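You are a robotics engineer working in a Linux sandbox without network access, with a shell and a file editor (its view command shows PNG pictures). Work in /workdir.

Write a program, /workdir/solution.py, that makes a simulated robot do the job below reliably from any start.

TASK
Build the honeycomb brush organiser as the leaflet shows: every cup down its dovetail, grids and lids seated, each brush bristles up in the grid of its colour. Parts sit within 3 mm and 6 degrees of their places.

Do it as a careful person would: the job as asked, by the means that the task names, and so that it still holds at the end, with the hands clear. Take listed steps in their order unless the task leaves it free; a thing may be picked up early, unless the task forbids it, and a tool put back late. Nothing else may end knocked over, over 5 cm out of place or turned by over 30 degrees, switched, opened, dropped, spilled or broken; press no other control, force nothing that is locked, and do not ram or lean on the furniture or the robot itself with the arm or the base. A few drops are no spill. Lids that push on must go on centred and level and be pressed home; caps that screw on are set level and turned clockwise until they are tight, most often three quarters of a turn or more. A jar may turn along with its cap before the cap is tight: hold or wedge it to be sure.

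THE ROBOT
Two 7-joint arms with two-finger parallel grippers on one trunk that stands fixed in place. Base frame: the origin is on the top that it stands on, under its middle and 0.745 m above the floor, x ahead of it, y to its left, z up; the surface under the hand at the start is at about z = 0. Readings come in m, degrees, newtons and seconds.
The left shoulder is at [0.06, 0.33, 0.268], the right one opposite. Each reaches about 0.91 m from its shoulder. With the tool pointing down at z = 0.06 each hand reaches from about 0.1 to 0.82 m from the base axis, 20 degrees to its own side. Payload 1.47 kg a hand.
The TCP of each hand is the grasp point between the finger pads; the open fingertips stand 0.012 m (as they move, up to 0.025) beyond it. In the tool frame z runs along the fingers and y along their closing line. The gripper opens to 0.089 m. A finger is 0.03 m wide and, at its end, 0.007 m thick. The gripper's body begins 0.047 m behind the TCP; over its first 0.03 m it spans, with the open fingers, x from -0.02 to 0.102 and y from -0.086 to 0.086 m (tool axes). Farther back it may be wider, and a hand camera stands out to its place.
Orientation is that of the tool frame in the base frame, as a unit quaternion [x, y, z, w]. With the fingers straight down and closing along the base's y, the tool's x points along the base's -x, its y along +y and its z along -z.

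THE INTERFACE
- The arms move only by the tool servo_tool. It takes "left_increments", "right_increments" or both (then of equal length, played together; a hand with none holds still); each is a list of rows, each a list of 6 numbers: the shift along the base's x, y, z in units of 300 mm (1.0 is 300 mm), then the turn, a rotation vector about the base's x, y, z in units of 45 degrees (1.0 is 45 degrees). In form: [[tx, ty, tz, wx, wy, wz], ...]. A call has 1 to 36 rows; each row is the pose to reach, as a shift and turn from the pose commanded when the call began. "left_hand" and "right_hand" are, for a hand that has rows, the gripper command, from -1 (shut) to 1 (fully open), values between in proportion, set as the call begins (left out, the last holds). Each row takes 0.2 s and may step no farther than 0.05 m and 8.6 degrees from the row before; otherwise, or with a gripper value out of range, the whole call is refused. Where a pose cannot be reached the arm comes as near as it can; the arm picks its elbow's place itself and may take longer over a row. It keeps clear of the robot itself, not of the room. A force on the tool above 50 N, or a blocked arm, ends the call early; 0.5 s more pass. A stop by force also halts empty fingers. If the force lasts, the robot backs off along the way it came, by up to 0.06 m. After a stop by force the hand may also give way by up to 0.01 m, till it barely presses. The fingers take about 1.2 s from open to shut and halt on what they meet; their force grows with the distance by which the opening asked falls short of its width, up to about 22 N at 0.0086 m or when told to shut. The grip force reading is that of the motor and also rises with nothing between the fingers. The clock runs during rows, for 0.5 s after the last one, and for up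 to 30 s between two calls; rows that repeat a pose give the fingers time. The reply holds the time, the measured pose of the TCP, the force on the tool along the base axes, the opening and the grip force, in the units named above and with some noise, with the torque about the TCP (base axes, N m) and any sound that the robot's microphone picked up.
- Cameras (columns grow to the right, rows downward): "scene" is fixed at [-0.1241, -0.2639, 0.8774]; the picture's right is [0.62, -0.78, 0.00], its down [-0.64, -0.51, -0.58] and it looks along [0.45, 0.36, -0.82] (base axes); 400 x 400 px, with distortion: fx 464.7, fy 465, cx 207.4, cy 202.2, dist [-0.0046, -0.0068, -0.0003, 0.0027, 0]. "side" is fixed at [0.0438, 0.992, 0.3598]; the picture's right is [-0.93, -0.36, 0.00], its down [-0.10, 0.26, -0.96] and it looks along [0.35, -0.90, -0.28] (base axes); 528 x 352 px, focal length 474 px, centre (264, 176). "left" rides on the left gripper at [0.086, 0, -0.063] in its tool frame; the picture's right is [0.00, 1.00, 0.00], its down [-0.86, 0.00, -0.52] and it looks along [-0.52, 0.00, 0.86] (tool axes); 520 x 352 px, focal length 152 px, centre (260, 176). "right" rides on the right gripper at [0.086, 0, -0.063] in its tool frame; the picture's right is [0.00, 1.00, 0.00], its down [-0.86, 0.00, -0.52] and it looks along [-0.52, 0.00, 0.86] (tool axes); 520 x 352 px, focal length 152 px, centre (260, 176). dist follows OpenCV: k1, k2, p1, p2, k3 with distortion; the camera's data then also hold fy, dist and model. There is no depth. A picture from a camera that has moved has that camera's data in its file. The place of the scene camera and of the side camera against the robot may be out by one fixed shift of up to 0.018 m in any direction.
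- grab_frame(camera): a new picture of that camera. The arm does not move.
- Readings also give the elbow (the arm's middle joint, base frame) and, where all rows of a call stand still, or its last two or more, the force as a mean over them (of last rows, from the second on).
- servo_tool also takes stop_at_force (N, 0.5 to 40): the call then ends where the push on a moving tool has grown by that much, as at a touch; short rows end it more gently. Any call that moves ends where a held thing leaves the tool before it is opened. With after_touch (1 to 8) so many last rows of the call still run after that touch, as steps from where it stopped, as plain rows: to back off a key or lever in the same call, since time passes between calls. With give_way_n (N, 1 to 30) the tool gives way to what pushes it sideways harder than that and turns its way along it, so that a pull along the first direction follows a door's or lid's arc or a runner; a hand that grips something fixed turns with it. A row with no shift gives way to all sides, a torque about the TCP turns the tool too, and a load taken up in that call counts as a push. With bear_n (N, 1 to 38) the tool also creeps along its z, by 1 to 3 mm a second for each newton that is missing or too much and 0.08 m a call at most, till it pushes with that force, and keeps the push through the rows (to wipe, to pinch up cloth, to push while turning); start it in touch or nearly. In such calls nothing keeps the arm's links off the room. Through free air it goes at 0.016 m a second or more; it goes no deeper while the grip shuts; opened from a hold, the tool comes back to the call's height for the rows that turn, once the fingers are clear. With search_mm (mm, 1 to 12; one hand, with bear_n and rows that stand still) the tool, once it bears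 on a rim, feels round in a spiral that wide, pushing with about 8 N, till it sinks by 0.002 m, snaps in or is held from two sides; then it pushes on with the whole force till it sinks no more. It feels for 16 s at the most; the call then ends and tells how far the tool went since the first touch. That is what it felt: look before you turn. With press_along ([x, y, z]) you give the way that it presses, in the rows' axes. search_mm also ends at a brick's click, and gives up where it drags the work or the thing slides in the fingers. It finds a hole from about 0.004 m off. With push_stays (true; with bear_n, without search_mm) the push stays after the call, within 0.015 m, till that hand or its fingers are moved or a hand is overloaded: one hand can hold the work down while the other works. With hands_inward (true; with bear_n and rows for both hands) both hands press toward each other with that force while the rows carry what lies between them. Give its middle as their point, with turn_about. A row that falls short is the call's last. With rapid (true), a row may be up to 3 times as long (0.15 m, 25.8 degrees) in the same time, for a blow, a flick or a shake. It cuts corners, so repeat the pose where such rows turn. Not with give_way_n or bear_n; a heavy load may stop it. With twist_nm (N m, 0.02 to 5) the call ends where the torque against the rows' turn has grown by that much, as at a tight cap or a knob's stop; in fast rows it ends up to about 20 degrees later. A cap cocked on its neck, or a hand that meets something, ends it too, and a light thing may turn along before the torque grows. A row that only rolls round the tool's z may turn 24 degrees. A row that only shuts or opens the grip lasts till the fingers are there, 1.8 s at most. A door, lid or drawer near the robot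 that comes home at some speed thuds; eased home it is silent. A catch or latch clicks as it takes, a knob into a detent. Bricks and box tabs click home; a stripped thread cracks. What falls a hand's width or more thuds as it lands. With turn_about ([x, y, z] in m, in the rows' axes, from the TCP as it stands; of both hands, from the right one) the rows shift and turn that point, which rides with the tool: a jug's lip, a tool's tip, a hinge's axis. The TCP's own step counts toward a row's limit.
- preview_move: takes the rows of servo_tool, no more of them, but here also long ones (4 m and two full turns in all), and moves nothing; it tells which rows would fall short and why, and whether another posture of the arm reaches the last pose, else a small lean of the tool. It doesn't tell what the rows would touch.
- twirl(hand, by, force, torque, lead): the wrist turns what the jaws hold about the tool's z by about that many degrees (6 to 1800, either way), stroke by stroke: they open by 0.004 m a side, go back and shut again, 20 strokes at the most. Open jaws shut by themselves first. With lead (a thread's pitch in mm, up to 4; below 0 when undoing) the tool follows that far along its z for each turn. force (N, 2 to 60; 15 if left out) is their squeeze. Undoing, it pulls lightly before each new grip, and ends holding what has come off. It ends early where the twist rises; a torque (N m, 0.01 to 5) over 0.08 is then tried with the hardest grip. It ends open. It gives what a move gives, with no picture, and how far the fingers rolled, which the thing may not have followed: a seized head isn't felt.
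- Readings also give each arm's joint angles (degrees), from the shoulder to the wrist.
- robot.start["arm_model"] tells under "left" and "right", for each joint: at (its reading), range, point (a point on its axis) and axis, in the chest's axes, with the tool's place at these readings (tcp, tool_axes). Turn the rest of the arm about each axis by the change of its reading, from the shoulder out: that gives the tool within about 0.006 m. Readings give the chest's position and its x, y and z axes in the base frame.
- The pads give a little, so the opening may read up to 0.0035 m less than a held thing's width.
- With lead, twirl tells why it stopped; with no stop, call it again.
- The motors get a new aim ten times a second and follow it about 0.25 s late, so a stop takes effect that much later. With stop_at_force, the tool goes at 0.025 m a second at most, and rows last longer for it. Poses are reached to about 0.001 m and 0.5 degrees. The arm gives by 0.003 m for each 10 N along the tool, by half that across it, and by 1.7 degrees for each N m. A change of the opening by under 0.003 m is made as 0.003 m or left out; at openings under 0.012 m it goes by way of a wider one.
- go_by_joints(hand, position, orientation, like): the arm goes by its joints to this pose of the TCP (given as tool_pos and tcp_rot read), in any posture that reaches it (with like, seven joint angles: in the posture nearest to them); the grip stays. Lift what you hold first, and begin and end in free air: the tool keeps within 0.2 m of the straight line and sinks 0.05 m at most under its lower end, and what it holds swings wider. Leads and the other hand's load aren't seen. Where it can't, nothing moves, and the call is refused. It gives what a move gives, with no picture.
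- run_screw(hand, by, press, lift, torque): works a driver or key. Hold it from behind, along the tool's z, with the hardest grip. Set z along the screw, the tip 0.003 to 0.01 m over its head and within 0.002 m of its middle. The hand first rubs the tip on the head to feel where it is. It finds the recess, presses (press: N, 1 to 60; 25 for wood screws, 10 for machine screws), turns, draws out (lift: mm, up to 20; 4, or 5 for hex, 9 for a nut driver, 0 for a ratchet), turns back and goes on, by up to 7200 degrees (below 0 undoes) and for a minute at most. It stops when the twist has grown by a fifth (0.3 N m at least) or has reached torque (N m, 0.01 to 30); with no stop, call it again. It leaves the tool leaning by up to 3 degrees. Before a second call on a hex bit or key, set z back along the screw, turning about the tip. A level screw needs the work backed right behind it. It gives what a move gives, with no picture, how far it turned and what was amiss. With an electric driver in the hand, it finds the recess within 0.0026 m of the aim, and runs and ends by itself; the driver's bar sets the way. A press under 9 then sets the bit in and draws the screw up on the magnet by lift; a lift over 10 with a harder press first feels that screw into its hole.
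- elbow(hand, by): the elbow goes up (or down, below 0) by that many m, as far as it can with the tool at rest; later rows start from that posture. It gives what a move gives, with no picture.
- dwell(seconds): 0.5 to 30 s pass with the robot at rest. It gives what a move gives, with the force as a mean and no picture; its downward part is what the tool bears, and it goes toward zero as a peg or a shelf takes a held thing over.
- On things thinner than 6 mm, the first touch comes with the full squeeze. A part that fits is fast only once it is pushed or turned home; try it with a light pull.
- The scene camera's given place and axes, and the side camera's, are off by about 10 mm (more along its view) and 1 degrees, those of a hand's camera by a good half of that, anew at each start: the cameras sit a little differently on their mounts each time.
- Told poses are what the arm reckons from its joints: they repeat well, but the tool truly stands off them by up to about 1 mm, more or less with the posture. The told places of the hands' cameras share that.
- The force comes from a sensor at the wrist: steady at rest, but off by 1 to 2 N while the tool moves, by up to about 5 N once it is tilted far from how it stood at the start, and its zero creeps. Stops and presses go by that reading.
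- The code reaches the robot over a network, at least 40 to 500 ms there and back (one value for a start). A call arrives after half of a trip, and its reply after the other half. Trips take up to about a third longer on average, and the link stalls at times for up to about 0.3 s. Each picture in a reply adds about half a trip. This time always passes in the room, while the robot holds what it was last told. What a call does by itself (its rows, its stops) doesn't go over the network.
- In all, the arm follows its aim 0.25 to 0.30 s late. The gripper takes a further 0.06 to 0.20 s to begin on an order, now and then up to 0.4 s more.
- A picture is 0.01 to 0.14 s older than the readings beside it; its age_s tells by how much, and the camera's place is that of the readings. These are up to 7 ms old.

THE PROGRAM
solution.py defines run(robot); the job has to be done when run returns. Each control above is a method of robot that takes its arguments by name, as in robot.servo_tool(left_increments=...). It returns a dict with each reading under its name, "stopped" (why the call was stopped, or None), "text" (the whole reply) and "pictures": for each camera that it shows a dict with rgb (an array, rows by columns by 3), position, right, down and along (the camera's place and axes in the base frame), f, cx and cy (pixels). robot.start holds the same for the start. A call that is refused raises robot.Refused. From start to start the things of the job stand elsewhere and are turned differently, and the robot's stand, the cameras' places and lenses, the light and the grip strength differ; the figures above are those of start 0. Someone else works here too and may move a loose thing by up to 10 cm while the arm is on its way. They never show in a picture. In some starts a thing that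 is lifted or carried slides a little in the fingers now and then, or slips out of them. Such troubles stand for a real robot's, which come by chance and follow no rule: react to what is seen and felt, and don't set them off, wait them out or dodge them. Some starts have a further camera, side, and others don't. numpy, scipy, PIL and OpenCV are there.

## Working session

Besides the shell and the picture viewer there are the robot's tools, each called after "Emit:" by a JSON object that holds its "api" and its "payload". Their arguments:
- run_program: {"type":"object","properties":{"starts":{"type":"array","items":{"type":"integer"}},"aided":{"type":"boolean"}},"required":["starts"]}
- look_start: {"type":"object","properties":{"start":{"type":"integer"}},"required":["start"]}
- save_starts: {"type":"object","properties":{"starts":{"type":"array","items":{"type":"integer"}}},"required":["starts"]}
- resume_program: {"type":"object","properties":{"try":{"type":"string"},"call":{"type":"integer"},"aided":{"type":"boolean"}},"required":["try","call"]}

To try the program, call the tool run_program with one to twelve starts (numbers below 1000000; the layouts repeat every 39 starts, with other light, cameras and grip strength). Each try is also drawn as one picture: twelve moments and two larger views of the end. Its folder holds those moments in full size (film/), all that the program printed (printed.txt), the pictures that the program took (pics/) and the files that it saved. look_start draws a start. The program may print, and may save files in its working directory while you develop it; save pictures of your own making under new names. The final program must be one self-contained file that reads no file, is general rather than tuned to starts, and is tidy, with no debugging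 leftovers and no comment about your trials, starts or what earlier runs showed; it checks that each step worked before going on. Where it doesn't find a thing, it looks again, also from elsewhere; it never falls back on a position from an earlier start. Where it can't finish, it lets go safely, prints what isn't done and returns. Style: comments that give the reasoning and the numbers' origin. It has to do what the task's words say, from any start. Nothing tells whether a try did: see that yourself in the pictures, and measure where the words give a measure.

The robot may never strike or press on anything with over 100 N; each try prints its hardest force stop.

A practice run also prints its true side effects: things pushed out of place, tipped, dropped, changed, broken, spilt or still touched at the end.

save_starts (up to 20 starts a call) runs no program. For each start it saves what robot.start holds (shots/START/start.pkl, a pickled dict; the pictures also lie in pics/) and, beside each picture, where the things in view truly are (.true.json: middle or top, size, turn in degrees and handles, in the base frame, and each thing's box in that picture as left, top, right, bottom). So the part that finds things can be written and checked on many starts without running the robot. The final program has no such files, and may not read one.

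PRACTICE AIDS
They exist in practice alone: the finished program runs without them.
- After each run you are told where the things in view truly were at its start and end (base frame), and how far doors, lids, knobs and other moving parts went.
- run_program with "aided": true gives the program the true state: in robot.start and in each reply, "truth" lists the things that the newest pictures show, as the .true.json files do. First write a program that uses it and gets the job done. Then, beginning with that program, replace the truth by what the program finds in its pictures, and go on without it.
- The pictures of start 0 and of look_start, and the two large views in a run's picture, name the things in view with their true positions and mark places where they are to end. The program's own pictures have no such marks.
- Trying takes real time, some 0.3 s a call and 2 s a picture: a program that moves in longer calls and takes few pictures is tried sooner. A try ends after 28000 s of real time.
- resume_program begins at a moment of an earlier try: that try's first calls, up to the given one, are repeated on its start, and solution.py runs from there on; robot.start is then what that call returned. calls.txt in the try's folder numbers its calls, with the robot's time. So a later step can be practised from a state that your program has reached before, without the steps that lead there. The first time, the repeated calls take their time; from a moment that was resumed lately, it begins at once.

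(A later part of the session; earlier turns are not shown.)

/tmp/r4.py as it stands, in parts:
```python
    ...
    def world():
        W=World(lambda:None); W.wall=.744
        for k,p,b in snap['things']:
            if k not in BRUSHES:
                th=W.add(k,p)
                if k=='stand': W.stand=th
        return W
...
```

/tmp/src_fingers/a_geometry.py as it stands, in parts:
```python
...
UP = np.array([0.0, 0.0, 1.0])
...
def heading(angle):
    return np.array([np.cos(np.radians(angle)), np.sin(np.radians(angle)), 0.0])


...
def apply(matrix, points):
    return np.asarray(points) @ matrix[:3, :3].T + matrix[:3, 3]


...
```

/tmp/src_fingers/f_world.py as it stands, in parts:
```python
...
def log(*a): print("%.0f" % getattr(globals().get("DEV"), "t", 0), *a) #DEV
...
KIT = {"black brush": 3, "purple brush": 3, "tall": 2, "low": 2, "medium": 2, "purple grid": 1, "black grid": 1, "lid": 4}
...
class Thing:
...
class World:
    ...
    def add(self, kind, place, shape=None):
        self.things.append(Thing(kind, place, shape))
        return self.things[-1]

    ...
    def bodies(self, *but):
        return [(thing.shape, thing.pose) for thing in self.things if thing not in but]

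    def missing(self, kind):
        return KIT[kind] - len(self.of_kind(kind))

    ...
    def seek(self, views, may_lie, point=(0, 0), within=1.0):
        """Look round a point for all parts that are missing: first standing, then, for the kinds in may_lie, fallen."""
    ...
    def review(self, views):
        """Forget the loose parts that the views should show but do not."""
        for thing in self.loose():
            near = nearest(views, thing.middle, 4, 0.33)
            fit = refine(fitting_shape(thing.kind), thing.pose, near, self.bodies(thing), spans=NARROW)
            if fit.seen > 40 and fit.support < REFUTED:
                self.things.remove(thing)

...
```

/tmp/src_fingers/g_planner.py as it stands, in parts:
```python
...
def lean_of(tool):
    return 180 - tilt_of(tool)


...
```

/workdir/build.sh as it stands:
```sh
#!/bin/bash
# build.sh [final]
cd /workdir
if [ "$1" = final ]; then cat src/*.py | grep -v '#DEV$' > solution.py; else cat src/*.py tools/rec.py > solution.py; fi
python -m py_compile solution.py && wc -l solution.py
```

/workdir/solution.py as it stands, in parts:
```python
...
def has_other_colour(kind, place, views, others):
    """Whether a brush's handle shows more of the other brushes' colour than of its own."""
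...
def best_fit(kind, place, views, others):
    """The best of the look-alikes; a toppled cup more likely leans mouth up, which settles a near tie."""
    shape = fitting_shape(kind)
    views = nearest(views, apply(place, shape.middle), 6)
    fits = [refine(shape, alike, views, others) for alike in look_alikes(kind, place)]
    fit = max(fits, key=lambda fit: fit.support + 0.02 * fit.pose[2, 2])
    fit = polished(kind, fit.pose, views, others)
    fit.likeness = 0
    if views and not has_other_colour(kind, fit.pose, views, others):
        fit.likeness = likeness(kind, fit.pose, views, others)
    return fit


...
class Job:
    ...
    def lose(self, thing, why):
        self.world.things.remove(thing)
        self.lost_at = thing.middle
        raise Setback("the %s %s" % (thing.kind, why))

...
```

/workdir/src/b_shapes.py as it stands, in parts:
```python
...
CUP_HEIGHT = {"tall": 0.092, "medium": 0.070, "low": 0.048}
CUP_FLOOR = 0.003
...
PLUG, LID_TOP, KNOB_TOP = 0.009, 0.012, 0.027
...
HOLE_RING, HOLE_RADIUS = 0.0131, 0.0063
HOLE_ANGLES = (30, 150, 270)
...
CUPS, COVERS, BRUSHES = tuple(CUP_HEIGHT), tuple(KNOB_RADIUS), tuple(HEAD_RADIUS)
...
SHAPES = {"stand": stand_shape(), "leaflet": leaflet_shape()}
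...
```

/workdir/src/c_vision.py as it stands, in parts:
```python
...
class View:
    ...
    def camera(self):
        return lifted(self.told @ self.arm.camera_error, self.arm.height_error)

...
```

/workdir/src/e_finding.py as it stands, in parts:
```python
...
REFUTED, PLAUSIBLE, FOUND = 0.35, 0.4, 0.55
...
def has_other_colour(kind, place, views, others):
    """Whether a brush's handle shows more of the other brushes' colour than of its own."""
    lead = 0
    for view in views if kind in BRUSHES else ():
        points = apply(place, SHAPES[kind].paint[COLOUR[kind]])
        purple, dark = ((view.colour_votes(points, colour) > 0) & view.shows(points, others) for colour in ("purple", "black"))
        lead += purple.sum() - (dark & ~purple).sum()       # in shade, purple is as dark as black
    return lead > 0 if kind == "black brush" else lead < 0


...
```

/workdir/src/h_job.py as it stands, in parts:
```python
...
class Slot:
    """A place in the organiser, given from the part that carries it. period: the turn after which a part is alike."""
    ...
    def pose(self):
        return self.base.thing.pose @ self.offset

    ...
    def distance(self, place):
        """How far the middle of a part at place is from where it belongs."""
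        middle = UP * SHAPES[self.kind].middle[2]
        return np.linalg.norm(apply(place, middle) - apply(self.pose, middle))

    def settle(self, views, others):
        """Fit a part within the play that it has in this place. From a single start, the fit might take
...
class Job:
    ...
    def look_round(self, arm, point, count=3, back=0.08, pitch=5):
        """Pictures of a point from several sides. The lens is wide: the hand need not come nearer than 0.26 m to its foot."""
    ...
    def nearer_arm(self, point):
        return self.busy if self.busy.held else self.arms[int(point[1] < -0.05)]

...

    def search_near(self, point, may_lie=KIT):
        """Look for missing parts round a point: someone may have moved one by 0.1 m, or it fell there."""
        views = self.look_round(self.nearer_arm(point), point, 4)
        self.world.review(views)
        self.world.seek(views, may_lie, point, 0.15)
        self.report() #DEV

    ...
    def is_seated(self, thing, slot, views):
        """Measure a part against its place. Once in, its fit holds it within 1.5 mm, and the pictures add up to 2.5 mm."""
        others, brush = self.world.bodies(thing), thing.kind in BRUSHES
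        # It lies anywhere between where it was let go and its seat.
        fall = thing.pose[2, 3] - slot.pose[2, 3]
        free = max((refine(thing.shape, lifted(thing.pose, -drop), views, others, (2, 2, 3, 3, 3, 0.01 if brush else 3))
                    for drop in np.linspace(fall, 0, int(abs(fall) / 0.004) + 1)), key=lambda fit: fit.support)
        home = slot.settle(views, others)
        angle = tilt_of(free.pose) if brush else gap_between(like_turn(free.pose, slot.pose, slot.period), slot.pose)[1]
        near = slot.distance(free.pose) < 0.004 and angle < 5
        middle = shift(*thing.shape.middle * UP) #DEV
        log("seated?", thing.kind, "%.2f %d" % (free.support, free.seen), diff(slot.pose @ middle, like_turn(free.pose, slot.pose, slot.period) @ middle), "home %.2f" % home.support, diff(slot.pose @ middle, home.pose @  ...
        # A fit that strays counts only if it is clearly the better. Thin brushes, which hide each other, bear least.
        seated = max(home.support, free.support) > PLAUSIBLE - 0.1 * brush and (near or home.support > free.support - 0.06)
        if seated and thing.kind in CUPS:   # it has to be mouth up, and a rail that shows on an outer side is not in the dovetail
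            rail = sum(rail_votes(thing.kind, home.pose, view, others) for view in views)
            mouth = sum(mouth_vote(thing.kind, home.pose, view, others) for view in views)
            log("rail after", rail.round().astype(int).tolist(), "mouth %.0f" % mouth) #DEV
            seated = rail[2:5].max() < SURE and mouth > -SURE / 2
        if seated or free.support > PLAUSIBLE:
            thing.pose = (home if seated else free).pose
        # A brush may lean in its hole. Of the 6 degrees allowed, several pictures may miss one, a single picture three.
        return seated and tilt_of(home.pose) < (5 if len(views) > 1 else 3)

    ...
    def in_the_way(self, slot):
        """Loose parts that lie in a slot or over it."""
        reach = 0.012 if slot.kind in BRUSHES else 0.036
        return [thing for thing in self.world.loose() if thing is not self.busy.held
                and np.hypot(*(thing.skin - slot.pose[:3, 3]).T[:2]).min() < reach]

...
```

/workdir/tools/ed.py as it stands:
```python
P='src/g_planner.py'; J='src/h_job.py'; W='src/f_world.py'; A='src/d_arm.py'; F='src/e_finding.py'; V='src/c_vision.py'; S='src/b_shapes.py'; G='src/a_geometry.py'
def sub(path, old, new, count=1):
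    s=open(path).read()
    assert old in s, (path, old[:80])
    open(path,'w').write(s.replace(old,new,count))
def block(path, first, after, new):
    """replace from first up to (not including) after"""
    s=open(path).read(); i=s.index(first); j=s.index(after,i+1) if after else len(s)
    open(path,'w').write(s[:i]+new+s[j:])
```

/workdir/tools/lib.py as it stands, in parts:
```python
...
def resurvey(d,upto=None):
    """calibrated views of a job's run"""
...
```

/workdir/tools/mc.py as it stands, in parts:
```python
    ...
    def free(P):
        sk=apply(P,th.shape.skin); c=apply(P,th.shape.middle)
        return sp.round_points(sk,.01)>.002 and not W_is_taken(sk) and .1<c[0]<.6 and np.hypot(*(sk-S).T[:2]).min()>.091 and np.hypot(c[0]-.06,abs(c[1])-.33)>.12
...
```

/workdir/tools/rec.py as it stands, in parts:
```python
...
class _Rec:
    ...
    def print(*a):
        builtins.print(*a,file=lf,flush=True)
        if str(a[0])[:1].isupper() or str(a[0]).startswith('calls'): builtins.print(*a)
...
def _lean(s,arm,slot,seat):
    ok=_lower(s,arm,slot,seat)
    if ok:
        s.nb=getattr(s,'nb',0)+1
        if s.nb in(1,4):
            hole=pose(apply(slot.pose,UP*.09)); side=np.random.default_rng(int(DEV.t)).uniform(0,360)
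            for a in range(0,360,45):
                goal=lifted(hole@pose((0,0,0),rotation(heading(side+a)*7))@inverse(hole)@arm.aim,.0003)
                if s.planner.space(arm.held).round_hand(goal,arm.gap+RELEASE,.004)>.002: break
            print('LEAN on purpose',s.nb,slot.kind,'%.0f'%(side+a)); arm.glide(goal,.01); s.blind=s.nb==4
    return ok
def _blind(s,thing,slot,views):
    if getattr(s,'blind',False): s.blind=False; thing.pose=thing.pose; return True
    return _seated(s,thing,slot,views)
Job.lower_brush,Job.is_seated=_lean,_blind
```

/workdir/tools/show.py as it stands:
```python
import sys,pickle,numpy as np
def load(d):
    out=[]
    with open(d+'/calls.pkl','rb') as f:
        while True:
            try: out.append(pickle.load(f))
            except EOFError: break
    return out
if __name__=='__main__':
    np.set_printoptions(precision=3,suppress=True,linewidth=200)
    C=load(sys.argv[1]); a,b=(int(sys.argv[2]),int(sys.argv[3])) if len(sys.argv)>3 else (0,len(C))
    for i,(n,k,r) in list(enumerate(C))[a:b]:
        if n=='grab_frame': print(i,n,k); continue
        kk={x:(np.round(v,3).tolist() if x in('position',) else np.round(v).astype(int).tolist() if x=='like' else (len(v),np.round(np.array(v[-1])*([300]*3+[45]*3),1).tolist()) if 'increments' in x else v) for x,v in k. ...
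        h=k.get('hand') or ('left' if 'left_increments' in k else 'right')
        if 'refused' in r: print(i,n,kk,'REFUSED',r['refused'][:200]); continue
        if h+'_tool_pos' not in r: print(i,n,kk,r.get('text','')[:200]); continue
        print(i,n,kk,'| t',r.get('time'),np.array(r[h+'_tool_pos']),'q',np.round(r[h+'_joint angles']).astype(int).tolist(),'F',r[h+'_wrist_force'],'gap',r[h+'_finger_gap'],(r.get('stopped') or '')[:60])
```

View /tmp/c1.png

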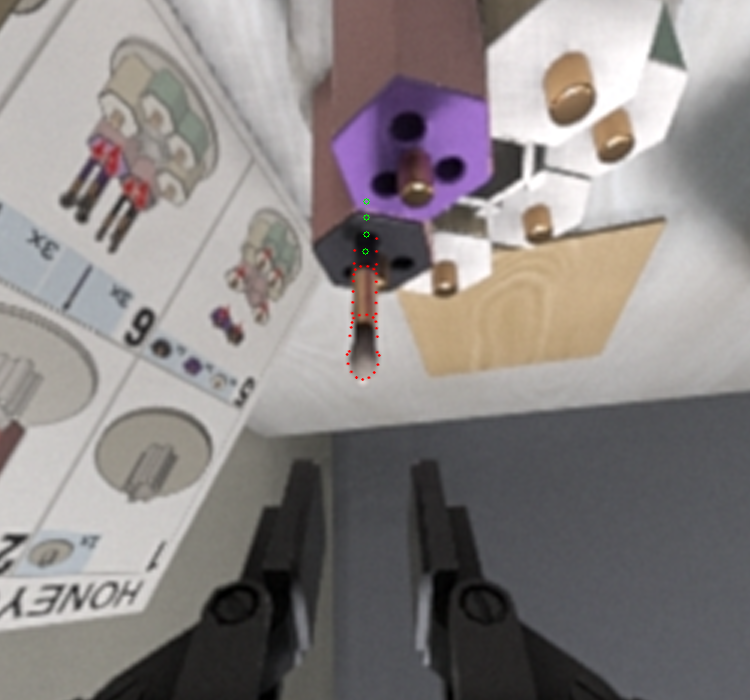

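```bash
cd /workdir && ./py - <<'EOF'
from ed import *
sub(F, '''    """Whether a brush's handle shows more of the other brushes' colour than of its own."""''','''    """Whether a brush's handle clearly shows more of the other brushes' colour than of its own."""''')
sub(F, '''    return lead > 0 if kind == "black brush" else lead < 0''','''    return lead > 2 if kind == "black brush" else lead < -2''')
EOF
./py /tmp/r2.py runs/035_start76313
cat > /tmp/o1.py <<'EOF'
from lib import *
rows=[]
for d in sys.argv[1:]:
    C,A,V,stand=resurvey(d); groups=[]; cur=[]
    for v in V:
        s=C[v.n][2].get('snap')
        ok=s and not s['held'] and sum('grid' in k and b for k,p,b in s['things'])==2 and np.linalg.norm((v.camera-stand)[:2,3])<.17 and v.camera[2,3]>.24 and lean_of(v.tool)<8
        if ok and (not cur or v.t-cur[-1].t<6): cur.append(v)
        else:
            if len(cur)>=3: groups.append(cur[:4])
            cur=[v] if ok else []
    seen=set()
    for g in groups:
        s=C[g[-1].n][2]['snap']; tr=[e for v in g for e in C[v.n][2].get('truth',()) if 'brush' in e['name'] and 'grid' not in e['name']]
        key=(len({tuple(e['centre']) for e in tr if e['centre'][1]>.1}),len(g))
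        if key in seen: continue
        seen.add(key)
        for k in BRUSHES:
            base=Slot('g',None,None,120); base.thing=Thing(k.replace('brush','grid'),[p for kk,p,b in s['things'] if kk==k.replace('brush','grid')][0])
            for h in HOLE_ANGLES:
                sl=Slot(k,base,pose(heading(h)*HOLE_RING+UP*(CUP_FLOOR+PLUG-CUP_HEIGHT['tall'])),15)
                there=[e for e in tr if np.linalg.norm(apply(sl.pose,UP*.08)-e['centre'])<.008]
                others=[(SHAPES[kk],p) for kk,p,b in s['things'] if not(kk in BRUSHES and sl.distance(p)<.008)]
                f=sl.settle(g,others); rows.append((bool(there),f.support,f.seen,len(g)))
    print(d,len(groups),len(rows),flush=True); del C,V
R=np.array(rows,float)
for t in(0,1): r=R[R[:,0]==t]; print('there' if t else 'empty',len(r),'support',np.sort(r[:,1]).round(2)[[0,1,2,len(r)//2,-3,-2,-1]],'seen',np.sort(r[:,2])[[0,1,len(r)//2]])
EOF
timeout 570 ./py /tmp/o1.py runs/037_*
```

```text
035_start76313 6 
  old b 1.3 | b 0.8 | b!=p 1.1 | p 0.4 | p 0.2 
  new b 1.1 | b 1.2 | b 1.0 | p 1.1 | p 0.4 | p 1.1
runs/037_start110 7 30
runs/037_start139 5 54
runs/037_start477127 8 84
runs/037_start76313 23 108
empty 44 support [0.28 0.31 0.32 0.37 0.42 0.42 0.42] seen [40.186 44.452 72.96 ]
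there 64 support [0.45 0.49 0.52 0.6  0.68 0.69 0.69] seen [39.177 46.826 77.246]
```

```bash
cd /workdir && ./py - <<'EOF'
from ed import *
sub(J, '''    def search_near(self, point, may_lie=KIT):
        """Look for missing parts round a point: someone may have moved one by 0.1 m, or it fell there."""
        views = self.look_round(self.nearer_arm(point), point, 4)
        self.world.review(views)
        self.world.seek(views, may_lie, point, 0.15)
''', '''    def search_near(self, point):
        """Look for missing parts round a point: someone may have moved one by 0.1 m, or it fell there."""
        views = self.look_round(self.nearer_arm(point), point, 4)
        self.world.review(views)
        self.world.seek(views, KIT, point, 0.15)
        for slot in self.steps[-1]:     # a brush that has dropped into its hole shows too little handle for that search
            if (self.world.missing(slot.kind) and slot.base.thing and not slot.thing and not self.in_the_way(slot)
                    and np.hypot(*(slot.pose[:3, 3] - point)[:2]) < 0.15):
                fit = slot.settle(views, self.world.bodies())
                log("in hole? %.2f %d" % (fit.support, fit.seen)) #DEV
                if fit.support > FOUND - 0.08 and fit.seen > 25:
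                    self.world.add(slot.kind, fit.pose)
''')
sub(J, '''        # A fit that strays counts only if it is clearly the better. Thin brushes, which hide each other, bear least.
        seated = max(home.support, free.support) > PLAUSIBLE - 0.1 * brush and (near or home.support > free.support - 0.06)
''','''        # A fit that strays counts only if it is clearly the better.
        seated = max(home.support, free.support) > PLAUSIBLE and (near or home.support > free.support - 0.06)
''')
EOF
grep -n "search_near" src/*.py; grep -h "seated? .*brush" runs/037_*/log.txt | awk '{for(i=1;i<=NF;i++) if($i=="home") h=$(i+1); m=($5>h)?$5:h; print m, $6}' | sort -n | head -8
```

```text
src/h_job.py:267:    def search_near(self, point):
src/h_job.py:604:            self.search_near(point)
src/h_job.py:627:            self.search_near(parts[0].middle)
0.50 156
0.53 185
0.54 32
0.55 146
0.55 179
0.56 145
0.56 179
0.56 179
```

```bash
cd /workdir && ./py - <<'EOF'
from ed import *
R='/workdir/tools/rec.py'
sub(R,"if s.nb in(1,4):","s.forget=s.nb==4\n        if s.nb==1:")
sub(R,"; s.blind=s.nb==4","")
sub(R,"    if getattr(s,'blind',False): s.blind=False; thing.pose=thing.pose; return True\n","    if getattr(s,'forget',False): s.forget=False; print('FORGET on purpose'); s.lose(thing,'is forgotten')\n")
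EOF
tail -18 tools/rec.py | cut -c1-150; ./build.sh && ./py -c "import ast;ast.parse(open('solution.py').read())" && rm -rf src_bak_036 && cp -r src src_bak_038
```

```text
# ---- development only: leave two brushes leaning, to practise seating them again ----
_lower,_seated=Job.lower_brush,Job.is_seated
def _lean(s,arm,slot,seat):
    ok=_lower(s,arm,slot,seat)
    if ok:
        s.nb=getattr(s,'nb',0)+1
        s.forget=s.nb==4
        if s.nb==1:
            hole=pose(apply(slot.pose,UP*.09)); side=np.random.default_rng(int(DEV.t)).uniform(0,360)
            for a in range(0,360,45):
                goal=lifted(hole@pose((0,0,0),rotation(heading(side+a)*7))@inverse(hole)@arm.aim,.0003)
                if s.planner.space(arm.held).round_hand(goal,arm.gap+RELEASE,.004)>.002: break
            print('LEAN on purpose',s.nb,slot.kind,'%.0f'%(side+a)); arm.glide(goal,.01)
    return ok
def _blind(s,thing,slot,views):
    if getattr(s,'forget',False): s.forget=False; print('FORGET on purpose'); s.lose(thing,'is forgotten')
    return _seated(s,thing,slot,views)
Job.lower_brush,Job.is_seated=_lean,_blind
2752 solution.py
```

Emit:
{"api": "run_program", "payload": {"starts": [477127,76313,26], "aided": true}}

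```text
start 477127: the program ran to its end; ended at 1035 s after 696 calls; force stops 0; side effects: none; picture: runs/038_start477127/film.png
truly, at the start (base frame, m): honeycomb stand middle [0.353, 0.209, 0.036], turned 2.0 degrees; tall hexagon cup middle [0.24, 0.336, 0.051], turned 90.0 degrees; black brush grid middle [0.393, 0.062, 0.018], turned -31.0 degrees; black eye brush middle [0.365, -0.066, 0.088], turned -90.0 degrees; black eye brush middle [0.408, -0.111, 0.088], turned -90.0 degrees; black eye brush middle [0.365, -0.156, 0.088], turned -90.0 degrees; tall hexagon cup middle [0.392, 0.366, 0.054], turned 95.0 degrees; purple brush grid middle [0.317, -0.025, 0.022], turned -90.0 degrees; purple cheek brush middle [0.408, -0.066, 0.088], turned -90.0 degrees; purple cheek brush middle [0.365, -0.111, 0.088], turned -90.0 degrees; purple cheek brush middle [0.408, -0.156, 0.088], turned -90.0 degrees; medium hexagon cup middle [0.223, 0.48, 0.043], turned 125.0 degrees; hexagon lid middle [0.25, 0.005, 0.022], turned -90.0 degrees; medium hexagon cup middle [0.411, 0.47, 0.043], turned -50.0 degrees; hexagon lid middle [0.25, -0.075, 0.022], turned -90.0 degrees; low hexagon cup middle [0.287, 0.587, 0.032], turned -9.0 degrees
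truly, at the end (base frame, m): honeycomb stand middle [0.353, 0.209, 0.036], turned 2.0 degrees; tall hexagon cup middle [0.38, 0.167, 0.058], turned -57.0 degrees; black brush grid middle [0.406, 0.212, 0.109], turned 3.0 degrees; black eye brush middle [0.407, 0.198, 0.096], turned -48.0 degrees; black eye brush middle [0.393, 0.218, 0.096], turned -56.0 degrees; black eye brush middle [0.417, 0.219, 0.096], turned -137.0 degrees; tall hexagon cup middle [0.403, 0.212, 0.058], turned 3.0 degrees; purple brush grid middle [0.382, 0.166, 0.109], turned -117.0 degrees; purple cheek brush middle [0.371, 0.172, 0.096], turned -74.0 degrees; purple cheek brush middle [0.392, 0.173, 0.096], turned 5.0 degrees; purple cheek brush middle [0.382, 0.153, 0.096], turned -54.0 degrees; medium hexagon cup middle [0.376, 0.253, 0.047], turned 62.0 degrees; hexagon lid middle [0.301, 0.206, 0.065], turned -59.0 degrees; medium hexagon cup middle [0.331, 0.165, 0.047], turned -116.0 degrees; hexagon lid middle [0.325, 0.254, 0.065], turned -57.0 degrees; low hexagon cup middle [0.304, 0.207, 0.036], turned -178.0 degrees
Setback: the left hand was stopped on its way.
The part has slipped out of the fingers.
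Setback: the left hand falls short of its goal.
Setback: the left hand falls short of its goal.
Setback: the part or its place has shifted.
LEAN on purpose 1 black brush 11
Setback: the black brush is not seated.
FORGET on purpose
Setback: the purple brush is forgotten.
Done: all 18 parts are in their places.
VERDICT ta 0.7,0 t0 y1 | ta 1.3,0 t0 y1 | me 1.4,0 t0 y2 | me 0.4,0 t0 y0 | lo 49.7,-0 t0 y60 | lo 0.8,-0 t0 y0 | li 0.1,1 t0 y1 | li 1.4,1 t0 y-1 | li 51.5,-22 t0 y-1 | li 52.9,-22 t0 y1 | bg 1.2,1 t0 y1 | pg 2.1,1 t0 y1 | bb 0.7,0 t0 y0 | bb 1.2,0 t0 y0 | bb 1.6,0 t0 y0 | pb 2.0,0 t0 y0 | pb 1.9,0 t0 y0 | pb 2.3,0 t0 y0
calls 696 sim 1034.9 real 1617 cpu 151

start 76313: the program ran to its end; ended at 918 s after 619 calls; force stops 0; side effects: none; picture: runs/038_start76313/film.png
truly, at the start (base frame, m): honeycomb stand middle [0.324, 0.213, 0.036], turned 170.0 degrees; tall hexagon cup middle [0.301, 0.388, 0.054], turned 6.0 degrees; black brush grid middle [0.405, 0.005, 0.022], turned 64.0 degrees; black eye brush middle [0.365, -0.066, 0.088], turned -90.0 degrees; black eye brush middle [0.408, -0.111, 0.088], turned -90.0 degrees; black eye brush middle [0.365, -0.156, 0.088], turned -90.0 degrees; tall hexagon cup middle [0.428, 0.392, 0.054], turned -170.0 degrees; purple brush grid middle [0.317, -0.025, 0.022], turned -90.0 degrees; purple cheek brush middle [0.408, -0.066, 0.088], turned -90.0 degrees; purple cheek brush middle [0.365, -0.111, 0.088], turned -90.0 degrees; purple cheek brush middle [0.408, -0.156, 0.088], turned -90.0 degrees; medium hexagon cup middle [0.292, 0.465, 0.043], turned 6.0 degrees; hexagon lid middle [0.225, 0.051, 0.02], turned -105.0 degrees; medium hexagon cup middle [0.398, 0.477, 0.043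], turned -174.0 degrees; hexagon lid middle [0.202, -0.037, 0.018], turned 19.0 degrees; low hexagon cup middle [0.288, 0.569, 0.032], turned 39.0 degrees
truly, at the end (base frame, m): honeycomb stand middle [0.324, 0.213, 0.036], turned 170.0 degrees; tall hexagon cup middle [0.373, 0.205, 0.058], turned -10.0 degrees; black brush grid middle [0.357, 0.252, 0.109], turned 50.0 degrees; black eye brush middle [0.345, 0.247, 0.096], turned -42.0 degrees; black eye brush middle [0.368, 0.244, 0.096], turned -136.0 degrees; black eye brush middle [0.359, 0.266, 0.096], turned -84.0 degrees; tall hexagon cup middle [0.356, 0.25, 0.058], turned 50.0 degrees; purple brush grid middle [0.376, 0.204, 0.109], turned -70.0 degrees; purple cheek brush middle [0.378, 0.216, 0.096], turned -60.0 degrees; purple cheek brush middle [0.385, 0.195, 0.096], turned 22.0 degrees; purple cheek brush middle [0.364, 0.2, 0.096], turned 36.0 degrees; medium hexagon cup middle [0.34, 0.166, 0.047], turned -71.0 degrees; hexagon lid middle [0.29, 0.172, 0.065], turned -70.0 degrees; medium hexagon cup middle [0.307, 0.26, 0.047], turned 110.0 degrees; hexagon lid middle [0.306, 0.263, 0.087], turned 50.0 degrees; low hexagon cup middle [0.292, 0.175, 0.036], turned -130.0 degrees
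LEAN on purpose 1 purple brush 131
Setback: the purple brush is not seated.
FORGET on purpose
Setback: the black brush is forgotten.
Done: all 18 parts are in their places.
VERDICT ta 0.6,0 t0 y0 | ta 1.1,0 t0 y0 | me 1.1,0 t0 y-1 | me 0.2,0 t0 y0 | lo 49.7,-0 t0 y60 | lo 0.1,-0 t0 y0 | li 53.3,1 t0 y0 | li 0.5,1 t0 y0 | li 52.8,-22 t0 y0 | li 0.3,0 t0 y0 | bg 1.8,1 t0 y0 | pg 0.2,1 t0 y0 | bb 1.1,0 t0 y0 | bb 1.3,0 t0 y0 | bb 2.2,0 t1 y0 | pb 1.2,0 t2 y0 | pb 0.8,0 t1 y0 | pb 0.7,0 t0 y0
calls 619 sim 917.5 real 1391 cpu 94

start 26: the program ran to its end; ended at 1157 s after 742 calls; force stops 0; side effects: none; picture: runs/038_start26/film.png
truly, at the start (base frame, m): honeycomb stand middle [0.294, 0.098, 0.036], turned -118.0 degrees; tall hexagon cup middle [0.182, 0.27, 0.054], turned 92.0 degrees; black brush grid middle [0.343, -0.117, 0.022], turned -96.0 degrees; black eye brush middle [0.316, -0.181, 0.088], turned -96.0 degrees; black eye brush middle [0.354, -0.23, 0.088], turned -96.0 degrees; black eye brush middle [0.306, -0.27, 0.088], turned -96.0 degrees; tall hexagon cup middle [0.414, 0.281, 0.05], turned -141.0 degrees; purple brush grid middle [0.272, -0.135, 0.022], turned -96.0 degrees; purple cheek brush middle [0.358, -0.185, 0.088], turned -96.0 degrees; purple cheek brush middle [0.311, -0.225, 0.088], turned -96.0 degrees; purple cheek brush middle [0.349, -0.275, 0.088], turned -96.0 degrees; medium hexagon cup middle [0.229, 0.361, 0.043], turned 1.0 degrees; hexagon lid middle [0.189, -0.085, 0.022], turned 129.0 degrees; medium hexagon cup middle [0.299, 0.466, 0.043], turned 93.0 degrees; hexagon lid middle [0.159, -0.176, 0.019], turned -81.0 degrees; low hexagon cup middle [0.179, 0.45, 0.032], turned 124.0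 degrees
truly, at the end (base frame, m): honeycomb stand middle [0.294, 0.099, 0.036], turned -118.0 degrees; tall hexagon cup middle [0.344, 0.1, 0.058], turned 2.0 degrees; black brush grid middle [0.348, 0.101, 0.109], turned -118.0 degrees; black eye brush middle [0.336, 0.108, 0.096], turned -75.0 degrees; black eye brush middle [0.359, 0.109, 0.096], turned -124.0 degrees; black eye brush middle [0.348, 0.088, 0.096], turned -78.0 degrees; tall hexagon cup middle [0.32, 0.057, 0.058], turned -57.0 degrees; purple brush grid middle [0.322, 0.055, 0.109], turned -117.0 degrees; purple cheek brush middle [0.332, 0.062, 0.096], turned 150.0 degrees; purple cheek brush middle [0.31, 0.06, 0.096], turned -67.0 degrees; purple cheek brush middle [0.322, 0.043, 0.096], turned 37.0 degrees; medium hexagon cup middle [0.316, 0.143, 0.047], turned 64.0 degrees; hexagon lid middle [0.266, 0.143, 0.065], turned -177.0 degrees; medium hexagon cup middle [0.271, 0.055, 0.047], turned -117.0 degrees; hexagon lid middle [0.241, 0.097, 0.065], turned -58.0 degrees; low hexagon cup middle [0.244, 0.097, 0.036], turned -178.0 degrees
Setback: the tall is not where it was.
LEAN on purpose 1 black brush 316
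Setback: the black brush is not seated.
FORGET on purpose
Setback: the black brush is forgotten.
Setback: the part or its place has shifted.
Setback: the black brush had to be put down unmeasured.
Setback: the black brush is not where it was.
Done: all 18 parts are in their places.
VERDICT ta 0.5,0 t0 y1 | ta 0.8,0 t0 y0 | me 0.4,0 t0 y1 | me 1.4,0 t0 y2 | lo 50.1,-0 t0 y60 | lo 0.3,-0 t0 y0 | li 0.9,1 t0 y1 | li 0.2,1 t0 y-0 | li 52.8,-22 t0 y0 | li 52.9,-22 t0 y1 | bg 1.1,1 t0 y0 | pg 0.9,1 t0 y1 | bb 0.7,0 t1 y0 | bb 1.6,0 t0 y0 | bb 1.2,0 t0 y0 | pb 2.0,0 t1 y0 | pb 1.5,0 t0 y0 | pb 0.5,0 t0 y0
calls 742 sim 1156.8 real 1777 cpu 159
```

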